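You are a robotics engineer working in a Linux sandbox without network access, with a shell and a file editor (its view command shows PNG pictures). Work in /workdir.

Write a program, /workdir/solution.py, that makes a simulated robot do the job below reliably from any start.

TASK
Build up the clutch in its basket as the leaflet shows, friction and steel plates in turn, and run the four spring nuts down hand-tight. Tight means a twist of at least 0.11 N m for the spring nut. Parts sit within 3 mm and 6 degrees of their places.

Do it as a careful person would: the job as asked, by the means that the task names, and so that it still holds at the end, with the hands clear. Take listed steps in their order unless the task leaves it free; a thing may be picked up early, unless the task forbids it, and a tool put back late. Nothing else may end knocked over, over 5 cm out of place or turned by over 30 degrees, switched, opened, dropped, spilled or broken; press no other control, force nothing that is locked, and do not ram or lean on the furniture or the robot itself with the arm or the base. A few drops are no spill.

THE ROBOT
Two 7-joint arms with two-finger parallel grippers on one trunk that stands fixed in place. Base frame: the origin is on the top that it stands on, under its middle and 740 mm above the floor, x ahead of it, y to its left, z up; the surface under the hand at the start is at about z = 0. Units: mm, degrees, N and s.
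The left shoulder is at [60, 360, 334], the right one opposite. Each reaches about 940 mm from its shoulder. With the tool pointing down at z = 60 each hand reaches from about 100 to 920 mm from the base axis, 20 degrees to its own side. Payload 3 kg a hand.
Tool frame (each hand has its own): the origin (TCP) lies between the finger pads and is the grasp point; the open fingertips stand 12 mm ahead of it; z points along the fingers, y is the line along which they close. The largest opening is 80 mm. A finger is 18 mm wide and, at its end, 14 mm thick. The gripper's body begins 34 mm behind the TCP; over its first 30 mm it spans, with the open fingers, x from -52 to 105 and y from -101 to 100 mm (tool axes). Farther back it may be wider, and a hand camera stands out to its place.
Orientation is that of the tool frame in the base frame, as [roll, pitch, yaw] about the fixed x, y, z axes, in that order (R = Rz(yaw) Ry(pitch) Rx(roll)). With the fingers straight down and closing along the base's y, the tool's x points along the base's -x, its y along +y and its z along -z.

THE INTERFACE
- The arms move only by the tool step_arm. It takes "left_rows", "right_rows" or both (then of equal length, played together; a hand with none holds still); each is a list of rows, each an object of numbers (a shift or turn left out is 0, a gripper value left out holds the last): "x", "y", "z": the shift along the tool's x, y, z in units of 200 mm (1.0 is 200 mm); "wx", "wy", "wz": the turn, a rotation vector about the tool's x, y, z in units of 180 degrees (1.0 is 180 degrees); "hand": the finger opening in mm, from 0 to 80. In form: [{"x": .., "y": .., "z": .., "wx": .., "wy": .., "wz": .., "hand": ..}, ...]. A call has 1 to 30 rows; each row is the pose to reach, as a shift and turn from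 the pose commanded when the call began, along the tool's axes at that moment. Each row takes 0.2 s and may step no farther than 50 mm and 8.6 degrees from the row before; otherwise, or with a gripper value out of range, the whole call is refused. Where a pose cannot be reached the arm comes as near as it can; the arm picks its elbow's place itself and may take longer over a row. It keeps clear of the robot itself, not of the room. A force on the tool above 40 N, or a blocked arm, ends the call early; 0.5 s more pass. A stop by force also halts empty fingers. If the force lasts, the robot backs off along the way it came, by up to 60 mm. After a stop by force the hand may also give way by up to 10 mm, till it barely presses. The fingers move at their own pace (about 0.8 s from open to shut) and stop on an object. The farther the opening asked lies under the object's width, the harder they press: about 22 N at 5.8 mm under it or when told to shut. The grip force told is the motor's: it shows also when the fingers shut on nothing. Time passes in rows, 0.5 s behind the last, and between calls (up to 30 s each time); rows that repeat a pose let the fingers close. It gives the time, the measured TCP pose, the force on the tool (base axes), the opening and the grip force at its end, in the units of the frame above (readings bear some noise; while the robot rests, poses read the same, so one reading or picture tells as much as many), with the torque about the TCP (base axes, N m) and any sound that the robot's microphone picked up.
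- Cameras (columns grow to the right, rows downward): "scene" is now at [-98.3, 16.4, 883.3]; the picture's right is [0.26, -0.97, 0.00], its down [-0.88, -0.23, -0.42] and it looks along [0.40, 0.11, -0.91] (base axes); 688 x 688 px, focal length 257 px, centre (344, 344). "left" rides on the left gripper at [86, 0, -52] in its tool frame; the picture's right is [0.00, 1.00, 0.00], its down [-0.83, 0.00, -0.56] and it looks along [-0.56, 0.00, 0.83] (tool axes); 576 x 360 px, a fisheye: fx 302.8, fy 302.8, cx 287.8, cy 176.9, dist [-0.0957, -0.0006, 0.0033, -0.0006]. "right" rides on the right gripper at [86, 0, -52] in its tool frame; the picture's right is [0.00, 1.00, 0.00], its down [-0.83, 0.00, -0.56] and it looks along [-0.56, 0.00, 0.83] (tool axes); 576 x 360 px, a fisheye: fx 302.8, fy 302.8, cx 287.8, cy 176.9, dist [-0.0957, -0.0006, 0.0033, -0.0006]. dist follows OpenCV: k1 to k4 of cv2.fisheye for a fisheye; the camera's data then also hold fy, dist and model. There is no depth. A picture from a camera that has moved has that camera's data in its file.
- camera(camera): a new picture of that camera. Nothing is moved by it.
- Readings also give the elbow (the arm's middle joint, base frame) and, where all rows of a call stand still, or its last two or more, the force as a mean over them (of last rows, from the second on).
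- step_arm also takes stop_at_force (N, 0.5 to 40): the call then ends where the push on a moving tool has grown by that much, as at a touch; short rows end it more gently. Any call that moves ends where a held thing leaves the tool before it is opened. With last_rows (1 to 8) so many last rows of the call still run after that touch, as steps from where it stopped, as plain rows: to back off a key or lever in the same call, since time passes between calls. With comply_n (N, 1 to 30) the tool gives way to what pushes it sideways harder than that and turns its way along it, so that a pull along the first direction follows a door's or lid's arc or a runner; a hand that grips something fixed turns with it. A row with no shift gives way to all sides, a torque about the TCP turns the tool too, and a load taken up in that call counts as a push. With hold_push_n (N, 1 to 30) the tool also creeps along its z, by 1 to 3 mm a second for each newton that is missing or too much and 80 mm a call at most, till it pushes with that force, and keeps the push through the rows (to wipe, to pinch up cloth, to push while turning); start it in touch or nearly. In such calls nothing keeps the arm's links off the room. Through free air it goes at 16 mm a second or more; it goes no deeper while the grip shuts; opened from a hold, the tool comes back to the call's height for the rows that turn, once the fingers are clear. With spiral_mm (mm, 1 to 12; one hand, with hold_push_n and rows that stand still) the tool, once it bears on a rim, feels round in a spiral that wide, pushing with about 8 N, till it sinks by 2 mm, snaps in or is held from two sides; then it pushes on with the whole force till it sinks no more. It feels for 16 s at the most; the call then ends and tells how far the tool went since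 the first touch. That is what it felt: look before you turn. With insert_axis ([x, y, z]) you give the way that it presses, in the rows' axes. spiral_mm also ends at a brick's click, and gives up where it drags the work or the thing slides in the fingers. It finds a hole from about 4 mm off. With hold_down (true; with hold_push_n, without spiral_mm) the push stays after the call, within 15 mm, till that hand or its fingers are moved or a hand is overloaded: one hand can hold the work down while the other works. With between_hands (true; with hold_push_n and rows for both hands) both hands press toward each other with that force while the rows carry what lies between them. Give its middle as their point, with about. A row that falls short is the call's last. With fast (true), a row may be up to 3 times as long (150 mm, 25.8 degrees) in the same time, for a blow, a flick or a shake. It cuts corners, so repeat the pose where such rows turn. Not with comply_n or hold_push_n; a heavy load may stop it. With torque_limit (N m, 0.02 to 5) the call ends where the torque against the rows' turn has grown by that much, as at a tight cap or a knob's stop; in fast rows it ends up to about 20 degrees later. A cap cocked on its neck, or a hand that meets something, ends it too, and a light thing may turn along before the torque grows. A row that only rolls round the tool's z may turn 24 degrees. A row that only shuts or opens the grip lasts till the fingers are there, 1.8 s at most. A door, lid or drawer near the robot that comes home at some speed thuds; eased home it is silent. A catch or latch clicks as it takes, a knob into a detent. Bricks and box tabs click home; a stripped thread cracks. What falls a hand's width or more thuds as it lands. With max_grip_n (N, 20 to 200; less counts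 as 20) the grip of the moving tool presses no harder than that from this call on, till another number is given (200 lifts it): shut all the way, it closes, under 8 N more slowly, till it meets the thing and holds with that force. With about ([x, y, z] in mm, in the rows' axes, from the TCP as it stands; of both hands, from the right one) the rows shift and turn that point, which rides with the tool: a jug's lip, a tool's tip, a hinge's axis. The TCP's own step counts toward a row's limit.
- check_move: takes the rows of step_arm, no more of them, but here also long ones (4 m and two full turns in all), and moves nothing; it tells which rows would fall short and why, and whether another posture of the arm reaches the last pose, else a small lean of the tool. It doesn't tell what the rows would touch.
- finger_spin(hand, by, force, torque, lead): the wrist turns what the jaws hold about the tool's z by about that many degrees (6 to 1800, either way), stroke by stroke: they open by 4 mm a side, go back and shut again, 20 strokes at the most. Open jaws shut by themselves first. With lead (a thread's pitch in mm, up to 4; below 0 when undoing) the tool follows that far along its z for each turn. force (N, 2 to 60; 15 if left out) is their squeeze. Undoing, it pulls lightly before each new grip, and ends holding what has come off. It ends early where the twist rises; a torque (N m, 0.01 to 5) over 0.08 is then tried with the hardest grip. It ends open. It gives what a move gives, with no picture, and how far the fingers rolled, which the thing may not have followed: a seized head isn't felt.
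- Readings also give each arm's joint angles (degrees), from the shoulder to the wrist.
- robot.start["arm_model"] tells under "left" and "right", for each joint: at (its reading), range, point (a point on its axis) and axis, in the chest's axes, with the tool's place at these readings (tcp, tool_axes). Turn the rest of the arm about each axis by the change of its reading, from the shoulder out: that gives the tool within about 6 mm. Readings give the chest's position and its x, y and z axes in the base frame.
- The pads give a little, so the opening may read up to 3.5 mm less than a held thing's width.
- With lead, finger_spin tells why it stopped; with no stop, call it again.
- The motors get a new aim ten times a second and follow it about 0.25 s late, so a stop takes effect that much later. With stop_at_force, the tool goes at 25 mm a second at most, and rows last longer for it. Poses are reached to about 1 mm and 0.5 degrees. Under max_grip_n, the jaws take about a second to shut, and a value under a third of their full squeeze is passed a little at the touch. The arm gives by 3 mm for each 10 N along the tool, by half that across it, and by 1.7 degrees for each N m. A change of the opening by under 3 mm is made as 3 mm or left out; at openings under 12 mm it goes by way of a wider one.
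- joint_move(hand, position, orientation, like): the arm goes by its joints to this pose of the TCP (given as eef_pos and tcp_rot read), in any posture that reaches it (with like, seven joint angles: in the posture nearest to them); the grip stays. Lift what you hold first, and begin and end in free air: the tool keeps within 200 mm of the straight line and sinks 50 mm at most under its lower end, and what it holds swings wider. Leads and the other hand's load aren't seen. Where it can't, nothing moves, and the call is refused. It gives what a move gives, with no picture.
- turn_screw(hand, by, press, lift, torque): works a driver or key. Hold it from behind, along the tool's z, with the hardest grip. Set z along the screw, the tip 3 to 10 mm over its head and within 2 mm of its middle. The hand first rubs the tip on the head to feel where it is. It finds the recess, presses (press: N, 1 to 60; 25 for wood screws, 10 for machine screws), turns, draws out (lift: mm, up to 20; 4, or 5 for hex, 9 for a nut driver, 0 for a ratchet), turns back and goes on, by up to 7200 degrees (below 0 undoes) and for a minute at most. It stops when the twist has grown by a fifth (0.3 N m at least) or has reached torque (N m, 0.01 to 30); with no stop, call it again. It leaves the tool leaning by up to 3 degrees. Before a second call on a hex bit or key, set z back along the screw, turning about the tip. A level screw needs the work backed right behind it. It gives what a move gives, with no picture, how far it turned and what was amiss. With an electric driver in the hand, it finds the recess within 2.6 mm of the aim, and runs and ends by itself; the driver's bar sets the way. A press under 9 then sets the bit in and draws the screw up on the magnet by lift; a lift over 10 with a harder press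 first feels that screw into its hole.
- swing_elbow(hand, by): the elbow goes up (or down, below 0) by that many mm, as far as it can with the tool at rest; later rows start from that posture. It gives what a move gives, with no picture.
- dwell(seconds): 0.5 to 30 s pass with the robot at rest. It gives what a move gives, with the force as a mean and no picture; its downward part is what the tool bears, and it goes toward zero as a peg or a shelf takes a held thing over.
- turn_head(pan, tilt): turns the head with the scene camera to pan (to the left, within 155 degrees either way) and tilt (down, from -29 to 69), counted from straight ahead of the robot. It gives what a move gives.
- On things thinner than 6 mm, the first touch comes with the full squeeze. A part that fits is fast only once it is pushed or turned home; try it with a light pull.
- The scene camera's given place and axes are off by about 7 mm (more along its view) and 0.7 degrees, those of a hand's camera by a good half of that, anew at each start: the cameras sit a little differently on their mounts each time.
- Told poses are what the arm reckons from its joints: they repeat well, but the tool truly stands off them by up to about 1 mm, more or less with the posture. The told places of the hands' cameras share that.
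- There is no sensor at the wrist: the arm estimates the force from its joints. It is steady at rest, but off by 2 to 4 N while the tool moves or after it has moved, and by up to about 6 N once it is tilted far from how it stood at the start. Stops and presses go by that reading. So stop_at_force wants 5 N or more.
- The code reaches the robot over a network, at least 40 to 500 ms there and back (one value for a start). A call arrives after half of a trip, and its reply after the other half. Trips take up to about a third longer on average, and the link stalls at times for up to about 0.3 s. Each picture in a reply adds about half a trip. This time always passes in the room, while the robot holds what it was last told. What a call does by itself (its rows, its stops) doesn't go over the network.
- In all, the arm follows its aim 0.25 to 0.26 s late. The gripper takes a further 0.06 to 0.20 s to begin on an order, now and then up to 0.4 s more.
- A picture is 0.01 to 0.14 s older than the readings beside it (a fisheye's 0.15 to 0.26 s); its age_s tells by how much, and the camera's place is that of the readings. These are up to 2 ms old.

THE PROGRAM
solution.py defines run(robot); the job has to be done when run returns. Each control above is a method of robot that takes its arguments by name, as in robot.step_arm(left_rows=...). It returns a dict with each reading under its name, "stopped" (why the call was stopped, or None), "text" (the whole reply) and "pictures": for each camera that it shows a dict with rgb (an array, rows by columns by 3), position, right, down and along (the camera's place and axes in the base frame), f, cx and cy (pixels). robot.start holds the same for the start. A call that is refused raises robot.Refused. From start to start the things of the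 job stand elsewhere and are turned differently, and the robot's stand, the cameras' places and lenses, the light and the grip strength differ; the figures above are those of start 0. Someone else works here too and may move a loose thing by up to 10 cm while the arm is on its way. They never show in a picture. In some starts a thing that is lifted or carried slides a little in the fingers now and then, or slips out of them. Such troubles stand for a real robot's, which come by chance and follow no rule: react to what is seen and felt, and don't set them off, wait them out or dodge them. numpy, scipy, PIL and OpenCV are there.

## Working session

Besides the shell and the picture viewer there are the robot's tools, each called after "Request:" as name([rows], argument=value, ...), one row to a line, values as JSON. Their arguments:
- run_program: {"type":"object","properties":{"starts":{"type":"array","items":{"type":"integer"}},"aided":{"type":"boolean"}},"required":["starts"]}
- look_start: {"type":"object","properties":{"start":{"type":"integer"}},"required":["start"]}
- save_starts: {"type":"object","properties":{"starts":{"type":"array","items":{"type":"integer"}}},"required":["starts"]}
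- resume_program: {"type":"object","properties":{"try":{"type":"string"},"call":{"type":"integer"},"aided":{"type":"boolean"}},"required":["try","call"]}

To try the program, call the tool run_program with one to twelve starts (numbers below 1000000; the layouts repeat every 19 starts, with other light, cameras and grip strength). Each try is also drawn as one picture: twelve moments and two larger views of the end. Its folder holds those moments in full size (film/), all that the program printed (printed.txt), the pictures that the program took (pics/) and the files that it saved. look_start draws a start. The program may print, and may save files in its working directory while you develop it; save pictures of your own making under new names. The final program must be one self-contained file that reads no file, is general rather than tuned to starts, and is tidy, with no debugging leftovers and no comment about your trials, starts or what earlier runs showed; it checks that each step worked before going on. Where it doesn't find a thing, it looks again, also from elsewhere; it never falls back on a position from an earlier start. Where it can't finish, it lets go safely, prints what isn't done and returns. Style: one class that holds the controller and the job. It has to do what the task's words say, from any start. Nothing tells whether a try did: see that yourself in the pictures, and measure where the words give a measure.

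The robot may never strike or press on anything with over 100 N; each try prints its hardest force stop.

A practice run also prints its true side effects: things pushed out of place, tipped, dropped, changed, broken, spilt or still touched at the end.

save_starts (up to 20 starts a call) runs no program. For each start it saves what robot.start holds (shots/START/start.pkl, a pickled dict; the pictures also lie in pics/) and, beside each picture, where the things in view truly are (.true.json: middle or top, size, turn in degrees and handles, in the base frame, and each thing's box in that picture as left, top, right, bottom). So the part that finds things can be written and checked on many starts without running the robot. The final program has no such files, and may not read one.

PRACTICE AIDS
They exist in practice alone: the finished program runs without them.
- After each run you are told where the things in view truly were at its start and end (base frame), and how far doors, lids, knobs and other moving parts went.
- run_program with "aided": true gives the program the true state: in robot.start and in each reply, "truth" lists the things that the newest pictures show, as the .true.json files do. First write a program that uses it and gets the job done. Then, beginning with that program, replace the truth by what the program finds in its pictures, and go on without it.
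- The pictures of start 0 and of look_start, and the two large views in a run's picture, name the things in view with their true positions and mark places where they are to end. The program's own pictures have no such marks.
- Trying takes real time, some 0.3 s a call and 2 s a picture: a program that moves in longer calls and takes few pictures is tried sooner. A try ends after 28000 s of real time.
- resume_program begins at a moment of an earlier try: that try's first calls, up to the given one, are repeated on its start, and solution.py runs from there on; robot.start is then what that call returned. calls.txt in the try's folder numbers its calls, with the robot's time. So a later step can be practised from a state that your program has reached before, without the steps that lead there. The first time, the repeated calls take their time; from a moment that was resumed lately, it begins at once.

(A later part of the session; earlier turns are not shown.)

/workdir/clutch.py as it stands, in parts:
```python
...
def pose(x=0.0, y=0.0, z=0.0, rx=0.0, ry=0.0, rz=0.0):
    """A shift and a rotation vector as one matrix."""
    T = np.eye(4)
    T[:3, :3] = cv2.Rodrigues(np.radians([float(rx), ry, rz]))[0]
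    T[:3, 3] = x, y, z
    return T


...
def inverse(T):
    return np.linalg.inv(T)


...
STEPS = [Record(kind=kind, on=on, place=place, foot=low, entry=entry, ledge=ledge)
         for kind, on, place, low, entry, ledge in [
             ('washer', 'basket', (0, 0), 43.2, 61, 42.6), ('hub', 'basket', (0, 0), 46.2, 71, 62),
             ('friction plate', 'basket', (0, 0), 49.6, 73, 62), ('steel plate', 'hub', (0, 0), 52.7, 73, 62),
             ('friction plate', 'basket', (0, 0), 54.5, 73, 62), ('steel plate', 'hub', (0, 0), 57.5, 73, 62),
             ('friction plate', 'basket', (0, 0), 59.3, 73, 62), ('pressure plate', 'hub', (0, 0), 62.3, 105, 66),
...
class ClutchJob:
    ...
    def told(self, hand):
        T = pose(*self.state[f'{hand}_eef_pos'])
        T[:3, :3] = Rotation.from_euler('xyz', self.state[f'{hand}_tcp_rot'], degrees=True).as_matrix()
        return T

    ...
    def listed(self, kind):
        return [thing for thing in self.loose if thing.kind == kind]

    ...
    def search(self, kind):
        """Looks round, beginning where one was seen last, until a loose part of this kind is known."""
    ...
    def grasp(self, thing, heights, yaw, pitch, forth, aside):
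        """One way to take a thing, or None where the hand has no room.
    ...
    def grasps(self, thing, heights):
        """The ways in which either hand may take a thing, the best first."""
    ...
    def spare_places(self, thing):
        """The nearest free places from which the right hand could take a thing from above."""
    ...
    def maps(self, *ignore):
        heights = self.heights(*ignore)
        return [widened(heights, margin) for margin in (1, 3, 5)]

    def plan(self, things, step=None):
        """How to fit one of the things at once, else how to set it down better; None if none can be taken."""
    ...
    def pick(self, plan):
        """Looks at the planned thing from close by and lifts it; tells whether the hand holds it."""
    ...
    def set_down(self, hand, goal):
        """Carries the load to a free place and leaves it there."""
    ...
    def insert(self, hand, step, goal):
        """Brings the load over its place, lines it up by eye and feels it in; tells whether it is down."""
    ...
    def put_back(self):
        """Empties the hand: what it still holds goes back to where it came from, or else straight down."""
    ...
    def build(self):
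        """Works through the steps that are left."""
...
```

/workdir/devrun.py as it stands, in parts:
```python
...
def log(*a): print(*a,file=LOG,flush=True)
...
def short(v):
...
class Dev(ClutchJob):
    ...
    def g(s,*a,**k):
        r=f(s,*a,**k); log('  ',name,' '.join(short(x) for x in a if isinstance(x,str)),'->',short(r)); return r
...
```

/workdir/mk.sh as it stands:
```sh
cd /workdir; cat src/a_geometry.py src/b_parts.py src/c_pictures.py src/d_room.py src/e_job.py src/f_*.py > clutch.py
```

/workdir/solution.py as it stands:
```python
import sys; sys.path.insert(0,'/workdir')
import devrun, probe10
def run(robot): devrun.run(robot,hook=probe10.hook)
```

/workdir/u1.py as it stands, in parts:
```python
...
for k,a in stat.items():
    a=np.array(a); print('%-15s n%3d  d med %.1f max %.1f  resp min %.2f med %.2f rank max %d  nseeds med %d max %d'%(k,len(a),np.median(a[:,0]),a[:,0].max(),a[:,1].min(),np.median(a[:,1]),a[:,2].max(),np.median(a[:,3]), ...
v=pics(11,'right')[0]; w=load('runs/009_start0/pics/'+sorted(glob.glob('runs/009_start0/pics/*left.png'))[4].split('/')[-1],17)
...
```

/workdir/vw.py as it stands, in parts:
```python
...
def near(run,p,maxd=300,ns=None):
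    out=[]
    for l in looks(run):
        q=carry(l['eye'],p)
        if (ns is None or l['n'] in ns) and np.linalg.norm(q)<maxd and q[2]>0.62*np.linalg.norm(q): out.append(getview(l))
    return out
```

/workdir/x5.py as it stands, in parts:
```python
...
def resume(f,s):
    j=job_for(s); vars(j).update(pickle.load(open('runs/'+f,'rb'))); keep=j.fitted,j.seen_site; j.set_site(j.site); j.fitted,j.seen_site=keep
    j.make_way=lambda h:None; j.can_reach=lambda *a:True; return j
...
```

```bash
cd /workdir; cat x5.py; cat devrun.py; ls runs/045_start100 | head -60; cat src/b_parts.py | sed -n 1,157p
```

```text
from u4 import *
from devrun import short
def resume(f,s):
    j=job_for(s); vars(j).update(pickle.load(open('runs/'+f,'rb'))); keep=j.fitted,j.seen_site; j.set_site(j.site); j.fitted,j.seen_site=keep
    j.make_way=lambda h:None; j.can_reach=lambda *a:True; return j
if __name__=='__main__':
  for f,s in (('025_start31/job_53.pkl',31),('025_start29/job_356.pkl',29),('025_start27/job_267.pkl',27),('025_start32/job_250.pkl',32),('025_start25/job_434.pkl',25)):
    j=resume(f,s); st=STEPS[len(j.fitted)-1]; th=[t for t in j.loose if t.kind==st.kind]; t0=time.process_time()
    print(f,st.kind,[t.pose[:2,3] for t in th])
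    for t in th: print('   ',' '.join('%s%d/%d:%.0f'%(g.hand[0],wrap(g.yaw),g.pitch,g.cost) for g in j.grasps(t,j.maps(t))[:14]))
    print('  ',short(j.plan(th,st)).split('thing')[0],short(j.plan(th))[-260:]); print('  clearing',short(j.plan_clearing(th))[-260:],'%.1f'%(time.process_time()-t0))
"""Development wrapper: traces the job into log.txt, pickles its state, resumes from a pickle."""
import sys,os,pickle,time,traceback,resource,json
sys.path.insert(0,'/workdir')
import numpy as np
import clutch
from clutch import *
cv2.setNumThreads(1)
np.set_printoptions(precision=2,suppress=True,linewidth=220)
LOG=None
def log(*a): print(*a,file=LOG,flush=True)
NAMES={'thrust washer':'washer','clutch hub':'hub','lifter plate':'lifter','clutch spring':'spring','release bearing':'bearing','push pin':'pin','spring nut':'nut'}
def short(v):
    if isinstance(v,np.ndarray) and v.shape==(4,4):
        if v[2,2]<-0.3 and abs(v[2,1])<0.3: return '<%.1f %.1f %.1f yaw %.1f tilt %.1f>'%(*v[:3,3],heading(v),180-lean(v))
        return '<%.2f %.2f %.2f yaw %.1f lean %.1f ax %.2f %.2f>'%(*v[:3,3],heading(v),lean(v),*v[:2,2])
    if isinstance(v,Record):
        if hasattr(v,'rgb'): return 'view%s'%getattr(v,'n','')
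        if hasattr(v,'slabs'): return 'part'
        return '{'+' '.join('%s=%s'%(k,short(x)) for k,x in vars(v).items() if k not in('body','votes','place','entry','on','play','opening','yaw'))+'}'
    if isinstance(v,(list,tuple)): return '['+', '.join(map(short,v))+']' if len(v)<7 else '[..%d]'%len(v)
    if isinstance(v,np.ndarray) and v.size>20: return 'array'
    if isinstance(v,(float,np.floating)): return '%.2f'%v
    return str(v)
class Spy:
    def __init__(s,robot,n=0): s.r=robot; s.start=robot.start; s.Refused=robot.Refused; s.n=n; s.truth=[]; s.t=0
    def __getattr__(s,name):
        def call(**kw):
            s.n+=1
            try: r=getattr(s.r,name)(**kw)
            except s.Refused as e: log('   #%d'%s.n,name,'REFUSED',e); raise
            s.t=r.get('time_s',s.t)
            if r.get('truth'): s.truth=r['truth']
            h='left' if 'left_rows' in kw or kw.get('hand')=='left' else 'right'
            extra={k:v for k,v in r.items() if not k.startswith(('left_','right_','chest','head','text','time','pict','stopped','truth')) and 'joints allow' not in k and k!='stops so far'}
            if name=='check_move':
                if 'every row' not in r['text']: log('   #%d check'%s.n,str(extra)[:330])
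            elif name=='finger_spin': log('   #%d t%.0f'%(s.n,s.t),'spin',r[h+'_eef_pos'],r[h+'_tcp_rot'],'F',r[h+'_contact_force'],'M',r[h+'_wrist_torque'],'w',r[h+'_grip_width'],r['stopped'],extra)
            elif name!='camera' and (r['stopped'] or extra or name!='step_arm' or len(kw)>1 or (len(kw[h+'_rows'])==1 and 'hand' in kw[h+'_rows'][0])):
                log('   #%d t%.0f'%(s.n,s.t),name[:6],h[0],r[h+'_eef_pos'],'F',r[h+'_contact_force'],'M',r[h+'_wrist_torque'],'w',r[h+'_grip_width'],r[h+'_grip_force'],('aim '+short(s.job.aim[h])) if 0 else '',str(r['stopped'] or '').replace('the force on the tool changed by as much as was asked; the commanded pose now lies on the row\'s line, as far along as the tool got','FORCE')[:260],str(extra)[:300] if extra else '')
            return r
        return call
class Dev(ClutchJob):
    def look(s,hand):
        v=super().look(hand); v.n=s.robot.n
        pickle.dump(dict(n=v.n,hand=hand,eye=v.eye,width=s.width(hand),tool=s.told(hand),mount=numbers(s.mount[hand]),position=v.position,truth=s.robot.truth,load=s.load and Record(**{k:x for k,x in vars(s.load).items() if k!='body'}),fitted=s.fitted,site=s.seen_site.get(hand),loose=s.loose),open('looks.pkl','ab'))
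        return v
    def truth(s,kind,T):
        c=[t for t in s.robot.truth if NAMES.get(t['name'],t['name'])==kind]
        if c: t=min(c,key=lambda t:np.linalg.norm(t['centre']-T[:3,3])); log('      truth',kind,t['centre'],t['yaw'],t['tilt'])
    def work_on(s,step):
        pickle.dump({k:v for k,v in vars(s).items() if k not in('robot','state','floor') and not callable(v)},open('job_%d.pkl'%s.robot.n,'wb'))
        log('== step',len(s.fitted),step.kind,'call',s.robot.n,'t %.0f cpu %.0f'%(s.robot.t,time.process_time()))
        if len(s.fitted)>s.stop_after: raise KeyError('dev stop')
        return super().work_on(step)
    def notice(s,view,wanted=None):
        old=list(s.loose); super().notice(view,wanted)
        for t in s.loose:
            if t is wanted or not any(t is o for o in old): log('   seen' if t is wanted else '   new',short(view),short(t))
        for o in old:
            if not any(t is o for t in s.loose): log('   gone',short(view),short(o))
        if wanted: s.truth(wanted.kind,wanted.pose)
    def sight_assembly(s,view,kind,placed,*a,**k):
        r=super().sight_assembly(view,kind,placed,*a,**k); S=s.seen_site[view.hand]
        log('   sight',short(view),'moved',np.round(numbers(inverse(pose(*placed[:3,3]))@r.pose@inverse(placed)@pose(*placed[:3,3])),1),short(r.pose),'[%.2f]'%r.share,'site %.1f %.1f %.1f %.1f'%(*S[:3,3],heading(S)),*['%s %.1f %.1f %.1f'%(t.kind,*t.pose[:2,3],wrap(heading(t.pose),90)) for t in s.fitted if t.kind in('hub','lifter')]); s.truth(kind,r.pose); return r
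    def survey(s):
        if not getattr(s,'resumed',0): super().survey()
    def start_afresh(s,step):
        log('== AFRESH',step.kind,s.robot.n); super().start_afresh(step)
    def park(s,hand):
        if hand not in s.parked: log('   park',hand,np.round(s.state[hand+'_joint angles']))
        super().park(hand)
def traced(name):
    f=getattr(Dev,name)
    def g(s,*a,**k):
        r=f(s,*a,**k); log('  ',name,' '.join(short(x) for x in a if isinstance(x,str)),'->',short(r)); return r
    setattr(Dev,name,g)
for n in 'plan plan_clearing has_slid pick measure_hold insert solve_mount find_basket lower tighten sits perched take_again settle find_stray'.split():
    if hasattr(Dev,n): traced(n)
def run(robot,resume=None,stop_after=99,hook=None):
    global LOG
    LOG=open('log.txt','w')
    j=Dev(Spy(robot,int(resume.split('_')[-1][:-4]) if resume else 0)) if not resume or 'arm_model' in robot.start else None
    if resume:
        j=Dev.__new__(Dev); vars(j).update(pickle.load(open('/workdir/runs/'+resume,'rb'))); j.robot=Spy(robot,int(resume.split('_')[-1][:-4])); j.floor=np.zeros(MAP_SIZE,np.float32); j.resumed=1
        keep=j.fitted,j.seen_site; j.set_site(j.site); j.fitted,j.seen_site=keep
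        j.state=robot.start if 'left_eef_pos' in robot.start else j.robot.dwell(seconds=0.5)
    j.stop_after=stop_after
    try: (hook or Dev.run)(j)
    except Exception: log(traceback.format_exc()); print(traceback.format_exc()[-700:])
    if getattr(j.robot,'truth',None): log('END',[(t['name'],t['centre'],t['yaw'],t['tilt']) for t in j.robot.truth])
    print('fitted',len(j.fitted)-1,'calls',j.robot.n,'t %.0f cpu %.0f mem %d'%(j.robot.t,time.process_time(),resource.getrusage(0).ru_maxrss/1024))
calls.txt
film
film.png
job_107.pkl
job_123.pkl
job_139.pkl
job_155.pkl
job_173.pkl
job_186.pkl
job_209.pkl
job_222.pkl
job_238.pkl
job_257.pkl
job_273.pkl
job_291.pkl
job_299.pkl
job_330.pkl
job_348.pkl
job_35.pkl
job_362.pkl
job_378.pkl
job_398.pkl
job_432.pkl
job_460.pkl
job_473.pkl
job_505.pkl
job_518.pkl
job_54.pkl
job_549.pkl
job_555.pkl
job_569.pkl
job_587.pkl
job_609.pkl
job_640.pkl
job_654.pkl
job_667.pkl
job_698.pkl
job_714.pkl
job_74.pkl
job_91.pkl
log.txt
looks.pkl
pics
printed.txt
solution.py
# ---------------------------------------------------------------- the parts

def shape(radius, *layers, **facts):
    """Stacks layers (z0, z1, outline test[, edges seen: t top, b bottom, s sides]) to a solid with its edges.

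    The layers' heights count from the part's foot, its frame lies half way up.
    """
    cell, spacing, height = 0.1 + 0.05 * (radius > 45), 0.6 + radius / 50, max(layer[1] for layer in layers)
    half = int(radius / cell) + 12
    x, y = np.meshgrid(*[np.arange(-half, half + 1, dtype=np.float32) * cell] * 2)
    r, angle = np.hypot(x, y), np.arctan2(y, x)
    eighth, quarter = wrap(angle, np.pi / 4), wrap(angle - np.pi / 4, np.pi / 2)
    g = Record(r=r, square=np.maximum(abs(x), abs(y)), along8=r * np.cos(eighth), across8=abs(r * np.sin(eighth)),
               along4=r * np.cos(quarter), across4=abs(r * np.sin(quarter)))
    g.post = np.hypot(g.along4 - POST_CIRCLE, g.across4)
    part = Record(radius=radius, height=height, slim=height > 1.5 * radius, cell=cell, half=half, slabs=[], walls=[],
                  **facts)
    points, tangents, faces, stride = [], [], [], int(0.7 / cell)
    for z0, z1, test, *seen in layers:
        z0, z1, seen, solid = z0 - height / 2, z1 - height / 2, seen[0] if seen else 'tbs', np.uint8(test(g))
        if z1 > z0:
            part.slabs.append((z0, z1, cv2.erode(solid, np.ones((3, 3))) > 0))
            inside = (np.argwhere(solid.T[::stride, ::stride]) * stride - half) * cell
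            faces += [np.c_[inside, np.full(len(inside), z)] for z in (z0, z1)]
        for chain in cv2.findContours(solid, cv2.RETR_LIST, cv2.CHAIN_APPROX_NONE)[0]:
            rim = gaussian_filter1d((chain[:, 0] - half) * cell, 2, axis=0, mode='wrap')
            ahead, behind = np.roll(rim, -5, 0) - rim, rim - np.roll(rim, 5, 0)
            way = (ahead + behind) / np.linalg.norm(ahead + behind, axis=1, keepdims=True)
            bend = abs(wrap(np.arctan2(*ahead.T) - np.arctan2(*behind.T), 2 * np.pi))
            length = np.cumsum(np.linalg.norm(rim - np.roll(rim, 1, 0), axis=1))
            picks = np.searchsorted(length, np.arange(0, length[-1], spacing))
            picks = picks[bend[picks] < 0.4]
            for z in [z0] * ('b' in seen) + [z1] * ('t' in seen):
                points.append(np.c_[rim[picks], np.full(len(picks), z)])
                tangents.append(np.c_[way[picks], np.zeros(len(picks))])
            if 's' in seen and z1 - z0 > 2.5:
                corner = (bend > 0.7) & (bend >= np.roll(bend, 1)) & (bend > np.roll(bend, -1))
                smooth = gaussian_filter1d(way, 6, axis=0, mode='wrap')
                part.walls.append((rim, smooth, corner, bend < 0.4, np.arange(z0 + 1, z1 - 0.5, spacing)))
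    part.points, part.tangents, part.faces = np.vstack(points), np.vstack(tangents), np.vstack(faces)
    return part


POST_CIRCLE = 26.0
# period: the turn after which a part looks the same (0: round); tint: its log red/green, log blue/green and
# log brightness against its surroundings, between the radii of band; proof: how well tint and edges together
# must match before a blot in a picture counts as this part.
PARTS = {
    'basket': shape(
        76, (9, 25.5, lambda g: g.square < 70, 't'), (25.5, 42.4, lambda g: g.r < 63, 't'),
        (42.4, 67.5, lambda g: (g.r > 56.8) & (g.r < 63) & (g.across8 > 7.9)),
        (67.5, 70.8, lambda g: (g.r > 59.2) & (g.r < 62.1) & (g.across8 > 10.3), 't'),
        (42.4, 59, lambda g: g.square < 7.25, 'ts'), (59, 61, lambda g: g.square < 5.2, 't'),
        period=90, tint=(-0.47, 0.13, -0.4), band=(68, 88)),
    'hub': shape(
        55, (0, 3, lambda g: g.r < 55, 'tb'), (3, 15.2, lambda g: (g.r < 38.4) & (g.square > 7.3), 't'),
        (3, 13, lambda g: (g.r < 41.2) & (g.r > 37) & (g.across8 > 4.5)), (15.2, 41.8, lambda g: g.post < 5.6),
        (41.8, 56, lambda g: g.post < 3, 's'), (56, 58.5, lambda g: g.post < 2, 't'),
        period=90, tint=(-0.13, 0.23, 0), band=(0, 55), proof=0.85),
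    'pressure plate': shape(
        55.5, (0, 3.8, lambda g: (g.r < 55.3) & (g.post > 6.3), 'tb'), (3.8, 15.8, lambda g: g.r < 13.2),
        period=90, tint=(-0.18, 0.29, 0), band=(0, 55), proof=0.95),
    'friction plate': shape(
        64, (0, 2.3, lambda g: ((g.r < 55.45) | (g.along8 < 63.4) & (g.across8 < 6.3)) & (g.r > 43), 't'),
        (2.3, 3, lambda g: (g.r < 55) & (g.r > 43.5), ''),
        period=45, tint=(0.16, 0, -0.19), band=(43, 55), proof=0.7),
    'steel plate': shape(
        55.5, (0, 1, lambda g: (g.r < 55.5) & ((g.r > 42.1) | (g.along8 > 39) & (g.across8 < 3)), 't'),
        (1, 1.8, lambda g: (g.r < 55) & (g.r > 42.6), ''),
        period=45, tint=(-0.19, 0.33, 0), band=(42, 55), proof=1.05),
    'lifter': shape(
        36, (0, 4.4, lambda g: ((g.r < 16.4) | (g.along4 < 35) & (g.across4 < 9) & (g.along4 + g.across4 < 40))
             & (g.post > 3.5) & (g.r > 5.9), 'tb'),
        (4.4, 9.2, lambda g: (g.r < 16.4) & (g.r > 14.2), 't'),
        period=90, tint=(0, -0.39, 0), band=(0, 35), proof=0.65),
    'washer': shape(
        19, (0, 3, lambda g: (g.r < 19) & (g.r > 10.4), 'tb'),
        period=0, tint=(0.03, -0.46, 0), band=(10, 19), proof=0.75),
    'bearing': shape(
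        13, (0, 8.8, lambda g: (g.r < 13) & (g.r > 5.4)), (8.8, 8.8, lambda g: (g.r < 11) & (g.r > 7.5), 't'),
        period=0, tint=(-0.25, 0.5, 0), band=(0, 13), proof=0.8),
    'spring': shape(
        9, (0, 24, lambda g: (g.r < 8.95) & (g.r > 6.5)),
        period=0, tint=(0.73, 0.11, -0.9), band=(0, 10), proof=0.75),
    'pin': shape(
        8, (0, 7.6, lambda g: g.r < 4.2, 'bs'), (7.6, 16, lambda g: g.r < 7.9), (16, 18, lambda g: g.r < 6.5, 't'),
        period=0, tint=(0.07, -0.64, 0), band=(0, 8), proof=0.7),
    'nut': shape(
        8, (0, 2.4, lambda g: g.r < 6.5, 'b'), (2.4, 15, lambda g: (g.r < 7.9) & (g.r > 3.3)),
        period=0, tint=(-0.1, 0.16, -0.65), band=(0, 8), proof=0.7)}


def ways(kind):
    """The turns in which a part may rest on a level top: upright, upside down where that matters, lying if slim."""
    part = PARTS[kind]
    found = [pose(rz=yaw) for yaw in np.arange(0, max(part.period, 1), 280 / part.radius)]
    found += [way @ pose(ry=180) for way in found if kind in ('lifter', 'nut', 'pin')]
    if part.slim:
        found += [pose(rz=yaw) @ pose(ry=90) for yaw in range(0, 180 if kind == 'spring' else 360, 20)]
    return found


def leans(part):
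    """Turns that spread the part's axis evenly over all the leans in which it may be caught, and their spacing."""
    spacing, steepest = (15, 180) if part.slim else (7, 63)
    return [pose(0, 0, 0, *tilt * pose(rz=way)[:2, 0]) for tilt in range(0, steepest + 1, spacing)
            for way in np.arange(0, 359, 360 / max(round(360 * np.sin(np.radians(tilt)) / spacing), 1))], spacing


def levelled(part, T):
    """The pose of a leaning part once it is set straight, in the nearest of its ways."""
    hinge = pose(rz=np.degrees(np.arctan2(T[1, 2], T[0, 2])))[:3, 1]
    return nudged(T, 0, 0, 0, *-hinge * wrap(lean(T), 90 if part.slim else 180))


def overturned(thing):
    return not PARTS[thing.kind].slim and lean(thing.pose) > 90


def foot(part, T):
    """The height of the part's lowest point."""
    return T[2, 3] - abs(T[2, 2]) * part.height / 2 - np.hypot(*T[:2, 2]) * part.radius


def blocked(part, points, eye):
    """Which points the part hides from the eye (all in the part's own frame)."""
    ray = eye - points
    reach = np.linalg.norm(ray, axis=1)
    ray /= reach[:, None]
    nearest, span = -np.sum(points * ray, axis=1), part.radius + part.height / 2
    first, last = np.maximum(nearest - span, 0.4), np.minimum(nearest + span, reach)
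    rise = np.where(abs(ray[:, 2]) < 1e-4, 1e-4, ray[:, 2])
    hidden = np.zeros(len(points), bool)
    for z0, z1, solid in part.slabs:
        a, b = (z0 + 0.1 - points[:, 2]) / rise, (z1 - 0.1 - points[:, 2]) / rise
        a, b = np.maximum(np.minimum(a, b), first), np.minimum(np.maximum(a, b), last)
        ask = np.flatnonzero((b > a) & ~hidden)
        t = a[ask, None] + (b - a)[ask, None] * np.linspace(0, 1, 16)
        cells = np.rint((points[ask, None, :2] + t[..., None] * ray[ask, None, :2]) / part.cell).astype(int)
        cells = np.clip(cells + part.half, 0, 2 * part.half)
        hidden[ask] = solid[cells[..., 1], cells[..., 0]].any(axis=1)
    return hidden


def edges(part, eye):
    """Points and directions of the part's edges and outlines that the eye sees."""
    points, tangents = [part.points], [part.tangents]
    for rim, way, corner, even, heights in part.walls:
        side = np.sign(way[:, 0] * (eye[1] - rim[:, 1]) - way[:, 1] * (eye[0] - rim[:, 0]))
        feet = rim[corner | even & (side != np.roll(side, 1))]
        points.append(np.c_[np.repeat(feet, len(heights), 0), np.tile(heights, len(feet))])
        tangents.append(np.tile([0, 0, 1.0], (len(feet) * len(heights), 1)))
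    points, tangents = np.vstack(points), np.vstack(tangents)
    seen = ~blocked(part, points, eye)
    return points[seen], tangents[seen]
```

```bash
cd /workdir; cat probe9.py; cat lg.sh; cat mkdev.sh; sh lg.sh runs/046_start116 200 | tail -40
```

```text
from devrun import *
import clutch
S=int(os.getcwd().split('start')[-1]); rng=np.random.default_rng(S); K=S%12
steps={0:[0,1,9,18],1:[0,1,14,17],2:[7,10,13,18],3:[7,8,16,17],4:[7,11,12,15],5:[9,12,14,18],6:[8,12,16,17],7:[10,12,13,18],
       8:[8,11,15,17,18],9:[9,10,13,16,17],10:[11,14,15,17,18],11:[8,11,13,16,18]}[K]
drops={i:float(rng.uniform(25,105)) for i in steps}
REAL=True
def hook(j):
    travel,rows0,work,seek0,look=j.travel,j.rows,j.work_on,clutch.seek,j.look
    truths={}; count={}
    def look2(hand):
        v=look(hand); truths[v.n]=j.robot.truth; return v
    def travel2(hand,goal,opening=None):
        i=len(j.fitted)-1
        if j.load is None or i not in drops or apart(goal,j.site)>40: return travel(hand,goal,opening)
        d=drops.pop(i); op=j.load.opening; log('FORCED',STEPS[i].kind,'d=%.0f'%d)
        def rows(hand,path,opening=None):
            r=rows0(hand,path,opening)
            for row,T in zip(r[hand+'_rows'],path):
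                if apart(T,goal)<d: row['hand']=float(op)
            return r
        j.rows=rows
        try: return travel(hand,goal,opening)
        finally: del j.rows
    def seek(views,kind,poses,others):
        poses=list(poses); share,T=seek0(views,kind,poses,others); reach=95+1.2*PARTS[kind].radius
        seated=[U for p,U in others if p is PARTS[kind]]
        tr=[(t['centre'],t['yaw'],t['tilt']) for v in views for t in truths[v.n] if NAMES.get(t['name'],t['name'])==kind and np.hypot(*(np.array(t['centre'][:2])-j.site[:2,3]))<reach and all(np.linalg.norm(t['centre']-U[:3,3])>5 for U in seated)]
        for v in views: log('DROP',kind,'d=0',v.n,tr[-1:])
        good=bool(tr) and np.linalg.norm(tr[-1][0]-T[:3,3])<5
        log('SEEK',kind,'%.2f'%share,short(T),tr[-1:],'RIGHT' if good and share>.25 else 'NONE' if not tr and share<.25 else 'WRONG')
        if REAL: return share,T
        if not tr: return 0,T
        if not good:
            near=[(U,p[np.hypot(*(p[:,:2]-tr[-1][0][:2]).T)<4]) for U,p in poses if abs(lean(U)-tr[-1][2])<25 or kind in('spring','bearing') and abs(180-lean(U)-tr[-1][2])<25]; near=[(U,p) for U,p in near if len(p)]
            if not near: return 0,T
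            share,T=seek0(views,kind,near,others); log('SEEK2','%.2f'%share,short(T))
        return max(share,.3),T
    def work2(step):
        i=len(j.fitted)-1; count[i]=count.get(i,0)+1
        try:
            if count[i]>7: raise RuntimeError('too many goes')
            work(step)
        except RuntimeError as e:
            log('GIVE UP',step.kind,e); j.put_back()
            if step.kind not in('spring','nut','bearing','pin'): raise KeyError('given up')
            j.fitted.append(Record(kind=step.kind,pose=j.seat(step,j.support(step).pose)))
            if step.kind=='bearing': raise KeyError('given up')
    j.travel,j.work_on,clutch.seek,j.look=travel2,work2,seek,look2
    j.run()
#!/bin/sh
# compact view of a log
grep -av "gather" $1/log.txt | sed -e 's/site=<[^>]*> //; s/ ax [-0-9. ]*>/>/g; s/thing={.*} aim/aim/; s/stopped in row [0-9]* ([a-z]* hand): //; s/{kind=//; s/ pose=/ /' | grep -av "step_a [lr] .* w [0-9. ]*$" | cut -c1-${2:-250}
cd /workdir; sh mk.sh
python3 - <<'P'
a=open('clutch.py').read()
b=open('devrun.py').read().replace("sys.path.insert(0,'/workdir')\n","").replace("import clutch\nfrom clutch import *\n","")
open('solution.py','w').write(a+'\n\n'+b)
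P
   plan  -> None
   plan  -> None
   plan  -> None
   plan_clearing  -> None
GIVE UP washer no washer can be taken
Traceback (most recent call last):
  File "/workdir/probe9.py", line 43, in work2
    work(step)
    ~~~~^^^^^^
  File "/workdir/devrun.py", line 54, in work_on
    return super().work_on(step)
           ~~~~~~~~~~~~~~~^^^^^^
  File "/workdir/clutch.py", line 1482, in work_on
    raise RuntimeError(f'no {step.kind} can be taken')
RuntimeError: no washer can be taken

During handling of the above exception, another exception occurred:

Traceback (most recent call last):
  File "/workdir/devrun.py", line 88, in run
    try: (hook or Dev.run)(j)
         ~~~~~~~~~~~~~~~~~^^^
  File "/workdir/probe10.py", line 20, in hook
    j.stop_after=2; j.resumed=1; probe9.hook(j)
                                 ~~~~~~~~~~~^^^
  File "/workdir/probe9.py", line 50, in hook
    j.run()
    ~~~~~^^
  File "/workdir/clutch.py", line 1529, in run
    self.build()
    ~~~~~~~~~~^^
  File "/workdir/clutch.py", line 1514, in build
    self.work_on(steps[0])
    ~~~~~~~~~~~~^^^^^^^^^^
  File "/workdir/probe9.py", line 46, in work2
    if step.kind not in('spring','nut','bearing','pin'): raise KeyError('given up')
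                                                         ^^^^^^^^^^^^^^^^^^^^^^^^^^
KeyError: 'given up'

END [('thrust washer', [317.0, 116.0, 45.0], -90.0, 0), ('clutch hub', [309.0, 289.0, 39.0], -154.0, 0), ('friction plate', [460.0, 450.0, 18.0], -90.0, 0), ('steel plate', [460.0, -30.0, 17.0], -90.0
```

```bash
cd /workdir; cat u4.py | head -30; for s in 96 97 98 99 100 101 102 103 104 105 106 107; do grep -a "== step 13 " runs/045_start$s/log.txt | head -1; done; sed -n 1,139p src/d_room.py
```

```text
from dw import *
def job_for(s):
    st=pickle.load(open(f'shots/{s%19}/start.pkl','rb')); return ClutchJob(Record(start=st))
if __name__=='__main__':
  ims=[]
  for s in map(int,sys.argv[1:]):
    j=job_for(s); R=pics(s,'right',False); L=pics(s,'left',False); t=time.process_time()
    T=j.find_basket(R[2:4]); print(s,'basket',numbers(T),'%.1f'%(time.process_time()-t)); j.set_site(T)
    for h,V in (('right',R[4:]),('left',L[2:])):
        ok=j.solve_mount(h,V); print(h,ok,'%.2f'%abs(numbers(j.mount[h])-MOUNTS[s,h]).max(),end=' ')
    for v in R[:4]+L[:2]+R[4:]+L[2:]:
        v.eye=inverse(v.told@j.mount[v.hand]); j.notice(v)
    print('%.1f s'%(time.process_time()-t))
    for th in j.loose:
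        c=[(np.linalg.norm(p-th.pose[:3,3]),p,y) for n,p,y,_ in TR[s] if n==th.kind]; d,p,y=min(c,key=lambda a:a[0]) if c else (999,0,0)
        per=PARTS[th.kind].period
        if (d>3 and th.kind!='nut') or th.share<0.5 or lean(th.pose)>20: print('   %-15s'%th.kind,th.pose[:3,3],'lean %.0f axis %s share %.2f range %.0f'%(lean(th.pose),th.pose[:2,2],th.share,th.range),'err %.1f'%d,('%.1f'%wrap(heading(th.pose)-y,per)) if per else '')
    print({k:j.missing(k) for k in PARTS if j.missing(k)})
    ims+=[overlay(v,[(PARTS[t.kind],t.pose) for t in j.loose],800,whole=True) for v in R[:2]]
  sheet(ims,2)
== step 13 lifter call 316 t 714 cpu 49
== step 13 lifter call 363 t 730 cpu 55
== step 13 lifter call 398 t 785 cpu 75
== step 13 lifter call 313 t 605 cpu 41
== step 13 lifter call 390 t 709 cpu 52
== step 13 lifter call 374 t 685 cpu 50
== step 13 lifter call 316 t 703 cpu 43
== step 13 lifter call 416 t 840 cpu 61
== step 13 lifter call 365 t 830 cpu 51
== step 13 lifter call 383 t 856 cpu 65
# ---------------------------------------------------------------- the hand, the board and the leaflet's steps

def block(x0, x1, y0, y1, z0, z1, spacing):
    """Points on the faces of a box."""
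    sides = [np.linspace(a, b, int((b - a) / spacing) + 2) for a, b in ((x0, x1), (y0, y1), (z0, z1))]
    grid = np.stack(np.meshgrid(*sides), -1)
    shell = np.ones(grid.shape[:3], bool)
    shell[1:-1, 1:-1, 1:-1] = False
    return grid[shell]


def hand_points(opening):
    finger = FINGER + [0, opening / 2, 0]
    return np.vstack([PALM, finger, finger * [1, -1, 1]])


def paint(heights, outline, top):
    """Raises a height map (1 mm cells) to top within the convex hull of some points."""
    hull = cv2.convexHull(np.int32(np.rint(outline[:, 1::-1] - MAP_CORNER[::-1])))
    column, row, width, height = cv2.boundingRect(np.clip(hull, 0, np.array(heights.shape[::-1], np.int32) - 1))
    inside = cv2.fillConvexPoly(np.zeros((height, width), np.uint8), np.int32(hull - [column, row]), 1)
    window = heights[row:row + height, column:column + width]
    np.maximum(window, inside * np.float32(top), out=window)


def cells(points):
    return tuple(np.moveaxis(np.clip(np.rint(points[..., :2] - MAP_CORNER), 0, MAP_SIZE - 1).astype(int), -1, 0))


def height_at(heights, points):
    return heights[cells(points)]


def rests(part, heights, middle, reach):
    """For each lean of a part, the places within reach of a point in which it could rest so on a height map."""
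    (turns, spacing), span, count = leans(part), int(part.radius + part.height / 2) // 2 + 1, int(reach) // 2
    steps = 2.0 * np.arange(-count - span, count + span + 1)
    grid = np.stack(np.meshgrid(middle[0] + steps, middle[1] + steps, indexing='ij'), -1)
    floor, grid = height_at(heights, grid), grid[span:-span, span:-span]
    levels = np.zeros((len(turns), *grid.shape[:2]), np.float32)
    for level, turn in zip(levels, turns):
        body, under = carry(turn, part.faces[::3]), np.full((2 * span + 1,) * 2, np.inf, np.float32)
        np.minimum.at(under, tuple(np.rint(body[:, :2] / 2).astype(int).T + span), body[:, 2])
        for i, j in np.argwhere(under < np.inf):
            np.maximum(level, floor[i:i + len(grid), j:j + len(grid)] - under[i, j], out=level)
    axes = np.array([turn[:3, 2] for turn in turns])
    for level, turn in zip(levels, turns):
        # At rest, no small change of its lean lets the part sink.
        stable = level < levels[axes @ turn[:3, 2] > np.cos(np.radians(1.5 * spacing))].min(0) + 0.4
        stable &= np.linalg.norm(grid - middle[:2], axis=-1) < reach
        if stable.any():
            yield turn, np.c_[grid[stable], level[stable]]


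def room(heights, placed, points):
    """How far the points of a placed body could sink before they touch the height map."""
    points = carry(placed, points)
    return np.min(points[:, 2] - height_at(heights, points))


def room_behind(heights, hand, points):
    """The least room that a hand has on its way back from a pose."""
    rises = (0, 15, 32, LOOK_HEIGHT) if lean(hand) < 175 else (0,)
    return min(room(heights, backed(hand, rise), points) for rise in rises)


def widened(heights, margin):
    return cv2.dilate(heights, cv2.getStructuringElement(cv2.MORPH_ELLIPSE if margin < 6 else 0, (2 * margin + 1,) * 2))


def circle(x, y, radius):
    angles = np.linspace(0, 2 * np.pi, 32, endpoint=False)
    return np.c_[x + radius * np.cos(angles), y + radius * np.sin(angles), 0 * angles]


TIP, ARM_GIVE = 12.0, 0.33
CAMERA = pose(86, 0, -51.6) @ pose(ry=-34.22) @ pose(rz=90)
FINGER_PROFILE = [(-1, 13), (14, 13), (-1, -8), (36, -34), (8, -34)]
FINGER = np.vstack([block(-9, 9, 0, 13.5, -5, TIP, 2.5), block(-11, 11, 8, 30, -34, -20, 4),
                    *[block(-9, 9, 2, 14.5 + 0.7 * back, -5 - back, -5 - back, 3) for back in range(0, 15, 2)]])
PALM = np.vstack([block(-30, 30, -102, 102, -100, -32, 7), block(-52, -30, -22, 22, -85, -44, 7),
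                  block(30, 105, -24, 24, -90, -50, 7), block(-55, 55, -55, 55, -270, -100, 14)])
# Points of the hand, and how far the robot keeps them from the middle of either arm's foot.
KEEP_OFF = [((0, 75, -67), 137), ((0, -75, -67), 137), ((77, 0, -65), 134), ((0, 0, -160), 160), ((0, 0, -32), 142)]
FOOT_HEIGHT = 86.0
MAP_CORNER, MAP_SIZE = np.array([-150, -750]), np.array([950, 1550])

# The work board as seen from the basket's axis: boxes (x0, x1, y0, y1, top) and posts (x, y, radius, top).
BOARD, RACK, TRUNK = 9.0, 16.0, 900.0
RACKS = [(178, y) for y in (-320, -160, 0, 160, 320)]
BOXES = ([(-81, 260, -420, 420, BOARD), (245, 261, -420, 420, 20)]
         + [(x - 60, x + 60, y + side - 3, y + side + 3, RACK) for x, y in RACKS for side in (-27, 27)]
         + [(43, 73, y - 2, y + 2, RACK) for y in (-139, -111)]
         + [(272 + rise * 0.38, 500, -250, 270, rise + 10) for rise in range(0, 280, 10)])
POSTS = [(13, y, 4.5, 17.2) for y in (-215, -270, -325, -380)] + [(73, -330, 11.5, 17.2)]
SMALL_PLACES = [(x, y, BOARD) for x in (95, 150) for y in range(-360, 361, 40)]
LARGE_PLACES = [(x, y, RACK) for x, y in RACKS] + [(35, y, BOARD) for y in range(-340, 341, 20)]

# How each part is held from above: height of the fingertips over its foot, how much higher they may go, the
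# width gripped, the opening on the way there (a smaller one grips from inside) and the hand's turn against the basket.
GRIPS = {kind: Record(tips=tips, slack=slack, width=width, opening=opening, turn=turn)
         for kind, tips, slack, width, opening, turn in [
             ('washer', -1.5, 2.5, 38, 52, 0), ('hub', 28, 0, 62.7, 78, 45), ('pressure plate', 6, 4, 26.4, 42, 0),
             ('friction plate', -3.5, 4.2, 57, 42, 0), ('steel plate', -3.5, 4.2, 51.7, 37, 0),
             ('spring', 14.5, 3, 17.3, 31, 45), ('lifter', 0.8, 0.5, 70, 80, 45), ('nut', 7.5, 2.5, 16, 29, 45),
             ('bearing', 2.5, 2, 26, 39, 0), ('pin', 9.2, 2, 16, 29, 0)]}

# The leaflet's steps: the part, the part that locates it and its place on that, and three heights: of its foot when
# seated, of what the foot has to clear on the way in, and of what the fingertips would come down on.
STUDS = [circle(0, 0, POST_CIRCLE)[i, :2] for i in (4, 20, 12, 28)]
STEPS = [Record(kind=kind, on=on, place=place, foot=low, entry=entry, ledge=ledge)
         for kind, on, place, low, entry, ledge in [
             ('washer', 'basket', (0, 0), 43.2, 61, 42.6), ('hub', 'basket', (0, 0), 46.2, 71, 62),
             ('friction plate', 'basket', (0, 0), 49.6, 73, 62), ('steel plate', 'hub', (0, 0), 52.7, 73, 62),
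             ('friction plate', 'basket', (0, 0), 54.5, 73, 62), ('steel plate', 'hub', (0, 0), 57.5, 73, 62),
             ('friction plate', 'basket', (0, 0), 59.3, 73, 62), ('pressure plate', 'hub', (0, 0), 62.3, 105, 66),
             *[('spring', 'hub', stud, 66.1, 105, 78) for stud in STUDS], ('lifter', 'hub', (0, 0), 90.2, 105, 66),
             *[('nut', 'hub', stud, 94.6, 105, 99.6) for stud in STUDS],
             ('bearing', 'lifter', (0, 0), 94.6, 105, 99.6), ('pin', 'bearing', (0, 0), 95.8, 105, 103.5)]]
RINGS = 'friction plate', 'steel plate'
LIFTER_WAIST = 33.0
NUT_TORQUE, THREAD_PITCH, THREAD_LENGTH = 0.12, 1.0, 7.0
PITCHES = [0, 18, 30, 40, 47, 52, 57, -10, -20, -28, -33]
TOPPLING_LEAN, TOPPLING_PITCHES = 73, [70, 76, -52]
LOOK_HEIGHT, ARRIVAL = 50.0, 116.0
HOLD_SPREAD, SEEK_SPREAD = (0.4, 0.3, 0.3, 0.5, 0.5, 0.7), (2, 2, 2, 4, 4, 4)

# Where a hand looks from: distance and bearing from its arm's base, height, the hand's turn and its pitch.
LOOKOUTS = {'right': [(330, 25, 170, 0, 40), (330, 72, 170, 0, 40), (560, 62, 190, 0, 34), (470, 35, 180, 0, 34)],
            'left': [(330, 30, 190, 0, 50), (310, -18, 190, 0, 48), (420, -12, 180, 0, 30)]}
MORE_LOOKOUTS = {'right': [(310, 50, 120, 0, 30), (400, 10, 150, 0, 20), (420, 50, 140, 0, 25), (340, 45, 190, 0, 55),
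                           (340, 66, 190, 0, 50), (420, 20, 190, -70, 40), (400, 45, 190, 80, 40),
                           (600, 50, 200, 0, 10)],
                 'left': [(400, 20, 190, 0, 45), (380, 5, 190, 80, 40), (480, -45, 190, -70, 40), (460, 18, 190, 0, 10),
                          (340, -45, 190, 0, 45)]}
PARKS = {'right': (400, -13, 350, 13, 0), 'left': (416, 35, 400, 35, 0)}
MIRROR = {'right': 1, 'left': -1}
```

```bash
cd /workdir; cat > f1.py <<'E'
from x5 import *
import glob,re,sys
for s in range(96,108):
    L=open(f'runs/045_start{s}/log.txt',errors='ignore').read(); m=re.search(r'== step 13 lifter call (\d+)',L)
    if not m: continue
    j=resume(f'045_start{s}/job_{m[1]}.pkl',s); j.fallen={'lifter'}; st=STEPS[12]
    th=j.listed('lifter')
    if not th: continue
    th=th[0]; t0=time.process_time(); print(s,short(th.pose),[(t.kind,*t.pose[:2,3].round()) for t in j.loose if t is not th])
    th.pose=th.pose@pose(ry=180); th.pose[2,3]=13.6
    G=j.grasps(th,j.maps(th)); print('   grasps',len(G),sorted({g.pitch for g in G}),'places',[p[:2,3].round() for p in j.spare_places(th)])
    p=j.plan([th],st); print('  ',p and (p.hand,p.aim,p.pitch,round(p.yaw),p.width,short(p.goal),short(p.goal@p.held)),'%.1f'%(time.process_time()-t0))
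E
python3 f1.py 2>&1 | sed 's/np.float64//g' | cut -c1-300
```

```text
98 <259.09 -5.37 13.54 yaw 90.4 lean 0.1 ax 0.00 0.00> [('nut', (260.0), (-107.0)), ('nut', (241.0), (-149.0)), ('nut', (264.0), (-244.0)), ('bearing', (370.0), (-130.0)), ('nut', (111.0), (-230.0)), ('pin', (326.0), (-101.0))]
   grasps 26 [-10, 0, 18, 30, 40, 47, 52] places [array([431.,  51.]), array([ 432., -109.]), array([431., 211.])]
   ('left', 'stand', 52, 225, (70.0), '<446.9 -100.8 62.0 yaw 30.0 tilt 52.0>', '<456.40 -95.28 61.94 yaw -163.7 lean 75.9 ax 0.84 0.48>') 0.8
99 <260.30 -3.69 13.90 yaw 89.9 lean 0.2 ax 0.00 -0.00> [('nut', (106.0), (-81.0)), ('nut', (268.0), (-225.0)), ('nut', (249.0), (-282.0)), ('pin', (466.0), (-109.0)), ('bearing', (354.0), (-104.0)), ('nut', (79.0), (-240.0))]
   grasps 29 [-33, -28, -20, -10, 0, 18, 30, 40, 47, 52] places [array([432.,  51.]), array([432., 211.])]
   ('left', 'stand', 52, 225, (70.0), '<428.0 194.2 62.0 yaw -105.0 tilt 52.0>', '<425.12 183.56 61.94 yaw 61.1 lean 75.9 ax -0.25 -0.94>') 0.8
100 <259.08 -5.06 13.88 yaw 89.8 lean 0.3 ax 0.00 -0.00> [('nut', (254.0), (-196.0)), ('nut', (116.0), (-149.0)), ('nut', (180.0), (-276.0)), ('nut', (274.0), (-318.0)), ('pin', (337.0), (-236.0)), ('bearing', (349.0), (-46.0))]
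   grasps 29 [-33, -28, -20, -10, 0, 18, 30, 40, 47, 52] places [array([ 375., -111.]), array([431.,  49.]), array([ 430., -111.]), array([432., 209.])]
   ('right', 'stand', -28, 135, (70.0), '<370.67 -127.26 53.50 yaw 75.0 lean 104.0 ax -0.25 -0.94>', '<367.80 -137.96 54.62 yaw 88.3 lean 76.3 ax -0.25 -0.94>') 0.8
101 <260.15 -4.33 13.58 yaw 90.0 lean 0.1 ax 0.00 0.00> [('nut', (210.0), (-134.0)), ('nut', (161.0), (-112.0)), ('nut', (181.0), (-87.0)), ('pin', (338.0), (-168.0)), ('nut', (77.0), (-248.0)), ('bearing', (359.0), (-67.0))]
   grasps 27 [-28, -20, -10, 0, 18, 30, 40, 47, 52] places [array([432.,  51.]), array([ 432., -109.]), array([432., 211.])]
   ('right', 'stand', -28, 135, (70.0), '<427.82 -125.77 55.16 yaw 75.0 lean 104.0 ax -0.25 -0.94>', '<424.95 -136.47 56.28 yaw 88.5 lean 76.0 ax -0.25 -0.94>') 0.7
102 <209.66 -5.13 13.75 yaw 0.3 lean 0.3 ax 0.00 -0.00> [('nut', (187.0), (-103.0)), ('bearing', (293.0), (-122.0)), ('pin', (221.0), (-67.0)), ('nut', (100.0), (-172.0)), ('nut', (172.0), (-280.0)), ('nut', (101.0), (219.0))]
   grasps 19 [-33, -28, 0, 18, 30, 40, 47] places [array([382.,  50.]), array([ 383., -110.]), array([381., 210.])]
   ('right', 'stand', -28, 135, (70.0), '<382.54 -126.61 55.16 yaw 90.0 lean 104.0 ax -0.00 -0.97>', '<382.54 -137.69 56.28 yaw -103.3 lean 76.3 ax -0.00 -0.97>') 0.7
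103 <258.98 -4.68 13.95 yaw 90.0 lean 0.2 ax 0.00 -0.00> [('nut', (129.0), (-143.0)), ('nut', (203.0), (-218.0)), ('nut', (182.0), (-175.0)), ('pin', (471.0), (-108.0)), ('bearing', (353.0), (-104.0)), ('nut', (94.0), (-252.0))]
   grasps 29 [-33, -28, -20, -10, 0, 18, 30, 40, 47, 52] places [array([431.,  50.]), array([431., 210.])]
   ('left', 'stand', 52, 225, (70.0), '<426.4 193.8 62.0 yaw -105.0 tilt 52.0>', '<423.59 183.13 61.94 yaw 61.2 lean 76.1 ax -0.26 -0.94>') 0.7
104 <260.26 -4.48 13.79 yaw 0.2 lean 0.2 ax 0.00 -0.00> [('nut', (78.0), (-110.0)), ('nut', (280.0), (-190.0)), ('nut', (134.0), (-244.0)), ('nut', (192.0), (-290.0)), ('pin', (328.0), (-155.0)), ('bearing', (326.0), (-87.0))]
   grasps 27 [-28, -20, -10, 0, 18, 30, 40, 47, 52] places [array([433.,  51.]), array([ 433., -109.]), array([432., 211.])]
   ('right', 'stand', -28, 135, (70.0), '<432.86 -126.01 55.16 yaw 90.0 lean 104.0 ax -0.00 -0.97>', '<432.86 -137.09 56.28 yaw -103.5 lean 76.2 ax -0.00 -0.97>') 0.7
105 <261.24 -4.92 13.59 yaw 0.1 lean 0.2 ax 0.00 -0.00> [('nut', (215.0), (-130.0)), ('nut', (97.0), (-144.0)), ('nut', (153.0), (-119.0)), ('bearing', (372.0), (-165.0)), ('pin', (321.0), (-46.0)), ('nut', (215.0), (-281.0))]
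   grasps 24 [-33, -28, -20, -10, 0, 18, 30, 40, 47, 52] places [array([433.,  50.]), array([ 433., -110.]), array([433., 210.])]
   ('right', 'stand', -28, 135, (70.0), '<432.99 -126.84 55.16 yaw 90.0 lean 104.0 ax -0.00 -0.97>', '<432.99 -137.92 56.28 yaw -103.4 lean 76.2 ax 0.00 -0.97>') 0.7
106 <258.87 -4.69 13.73 yaw 89.9 lean 0.2 ax 0.00 -0.00> [('nut', (230.0), (-207.0)), ('nut', (282.0), (-261.0)), ('nut', (303.0), (-306.0)), ('nut', (119.0), (-244.0)), ('pin', (352.0), (-71.0)), ('bearing', (350.0), (-127.0)), ('nut', (163.0), (251.0))]
   grasps 25 [-20, -10, 0, 18, 30, 40, 47, 52] places [array([431.,  50.]), array([ 431., -110.]), array([431., 210.])]
   ('left', 'stand', 52, 225, (70.0), '<442.8 -98.2 62.0 yaw 45.0 tilt 52.0>', '<450.54 -90.46 61.94 yaw -148.7 lean 76.0 ax 0.69 0.68>') 0.7
107 <260.10 -4.18 13.95 yaw 89.7 lean 0.1 ax 0.00 -0.00> [('nut', (235.0), (-84.0)), ('nut', (130.0), (-163.0)), ('nut', (146.0), (-105.0)), ('nut', (315.0), (-199.0)), ('bearing', (371.0), (-113.0)), ('pin', (336.0), (-64.0)), ('nut', (159.0), (251.0))]
   grasps 24 [-28, -20, -10, 0, 18, 30, 40, 47, 52] places [array([432.,  49.]), array([433., 209.])]
   ('left', 'stand', 52, 225, (70.0), '<428.4 192.9 62.0 yaw -105.0 tilt 52.0>', '<425.51 182.27 61.94 yaw 61.2 lean 75.9 ax -0.25 -0.94>') 0.7
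```

```bash
cd /workdir; sh mk.sh; cat > probe11.py <<'E'
from devrun import *
import clutch
def hook(j):
    j.fallen=set(); st=STEPS[12]
    th=j.search('lifter')[0]; th.pose=th.pose@pose(ry=180); th.pose[2,3]=13.6
    plan=j.plan([th]); H=j.maps(th)
    f=min((-4,4),key=lambda f:j.grasp(th,H,plan.yaw,plan.pitch,f,0).held[2,3]); plan.offset=(f,0)
    j.notice=lambda *a:None; j.measure_hold=lambda far,near,part,seen:inverse(j.told(near.hand))@seen
    ok=j.pick(plan); del j.notice,j.measure_hold; j.fallen.add('lifter')
    if ok: j.set_down(plan.hand,plan.goal); j.put_back()
    log('FAKE DONE',j.robot.n)
    j.stop_after=13
    j.build()
E
cat > solution.py <<'E'
import sys; sys.path.insert(0,'/workdir')
import devrun, probe11
def run(robot): devrun.run(robot,resume='045_start101/job_313.pkl',hook=probe11.hook)
E
```

```text
(no output)
```

Request:
resume_program(try="045_start101", call=313, aided=true)

```text
start 101: the program ran to its end; ended at 694 s after 48 calls; force stops 0; side effects: none; picture: runs/047_start101/film.png
truly, at the start (base frame, mm): thrust washer middle [340.0, 5.0, 18.0], turned -90.0 degrees; clutch hub middle [233.0, 312.0, 39.0], turned 89.0 degrees; friction plate middle [460.0, 450.0, 18.0], turned -90.0 degrees; steel plate middle [460.0, -30.0, 17.0], turned -90.0 degrees; friction plate middle [460.0, 290.0, 18.0], turned -90.0 degrees; steel plate middle [460.0, -190.0, 17.0], turned -90.0 degrees; friction plate middle [460.0, 130.0, 18.0], turned -90.0 degrees; pressure plate middle [262.0, 510.0, 17.0], turned -35.0 degrees; lifter plate middle [260.0, -5.0, 14.0], turned -90.0 degrees; clutch spring middle [259.0, -241.0, 21.0], turned 167.0 degrees; clutch spring middle [296.0, -289.0, 21.0], turned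 102.0 degrees; clutch spring middle [131.0, -189.0, 12.0], turned -143.0 degrees; clutch spring middle [201.0, -203.0, 21.0], turned 161.0 degrees; release bearing middle [359.0, -68.0, 14.0], turned -27.0 degrees; push pin middle [338.0, -169.0, 18.0], turned -1.0 degrees; spring nut middle [161.0, -112.0, 8.0], turned -161.0 degrees
truly, at the end (base frame, mm): clutch hub middle [282.0, 130.0, 76.0], turned 90.0 degrees; friction plate middle [282.0, 130.0, 61.0], turned -90.0 degrees; friction plate middle [282.0, 130.0, 56.0], turned -90.0 degrees; friction plate middle [282.0, 131.0, 51.0], turned -90.0 degrees; pressure plate middle [282.0, 130.0, 70.0], turned -90.0 degrees; lifter plate middle [283.0, 130.0, 95.0], turned -180.0 degrees; clutch spring middle [301.0, 111.0, 78.0], turned 133.0 degrees; clutch spring middle [301.0, 149.0, 78.0], turned 161.0 degrees; clutch spring middle [264.0, 148.0, 78.0], turned -36.0 degrees; clutch spring middle [263.0, 112.0, 78.0], turned -138.0 degrees; release bearing middle [359.0, -68.0, 14.0], turned -27.0 degrees; push pin middle [338.0, -169.0, 18.0], turned -1.0 degrees; spring nut middle [161.0, -112.0, 8.0], turned -161.0 degrees; spring nut middle [209.0, -134.0, 17.0], turned 54.0 degrees; spring nut middle [181.0, -88.0, 8.0], turned 90.0 degrees; spring nut middle [77.0, -248.0, 8.0], turned 62.0 degrees
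Traceback (most recent call last):
  File "/workdir/devrun.py", line 88, in run
    try: (hook or Dev.run)(j)
         ~~~~~~~~~~~~~~~~~^^^
  File "/workdir/probe11.py", line 13, in hook
    j.build()
    ~~~~~~~^^
  File "/workdir/clutch.py", line 1514, in build
    self.work_on(steps[0])
    ~~~~~~~~~~~~^^^^^^^^^^
  File "/workdir/devrun.py", line 53, in work_on
    if len(s.fitted)>s.stop_after: raise KeyError('dev stop')
                                   ^^^^^^^^^^^^^^^^^^^^^^^^^^
KeyError: 'dev stop'

fitted 13 calls 361 t 694 cpu 4 mem 189
```

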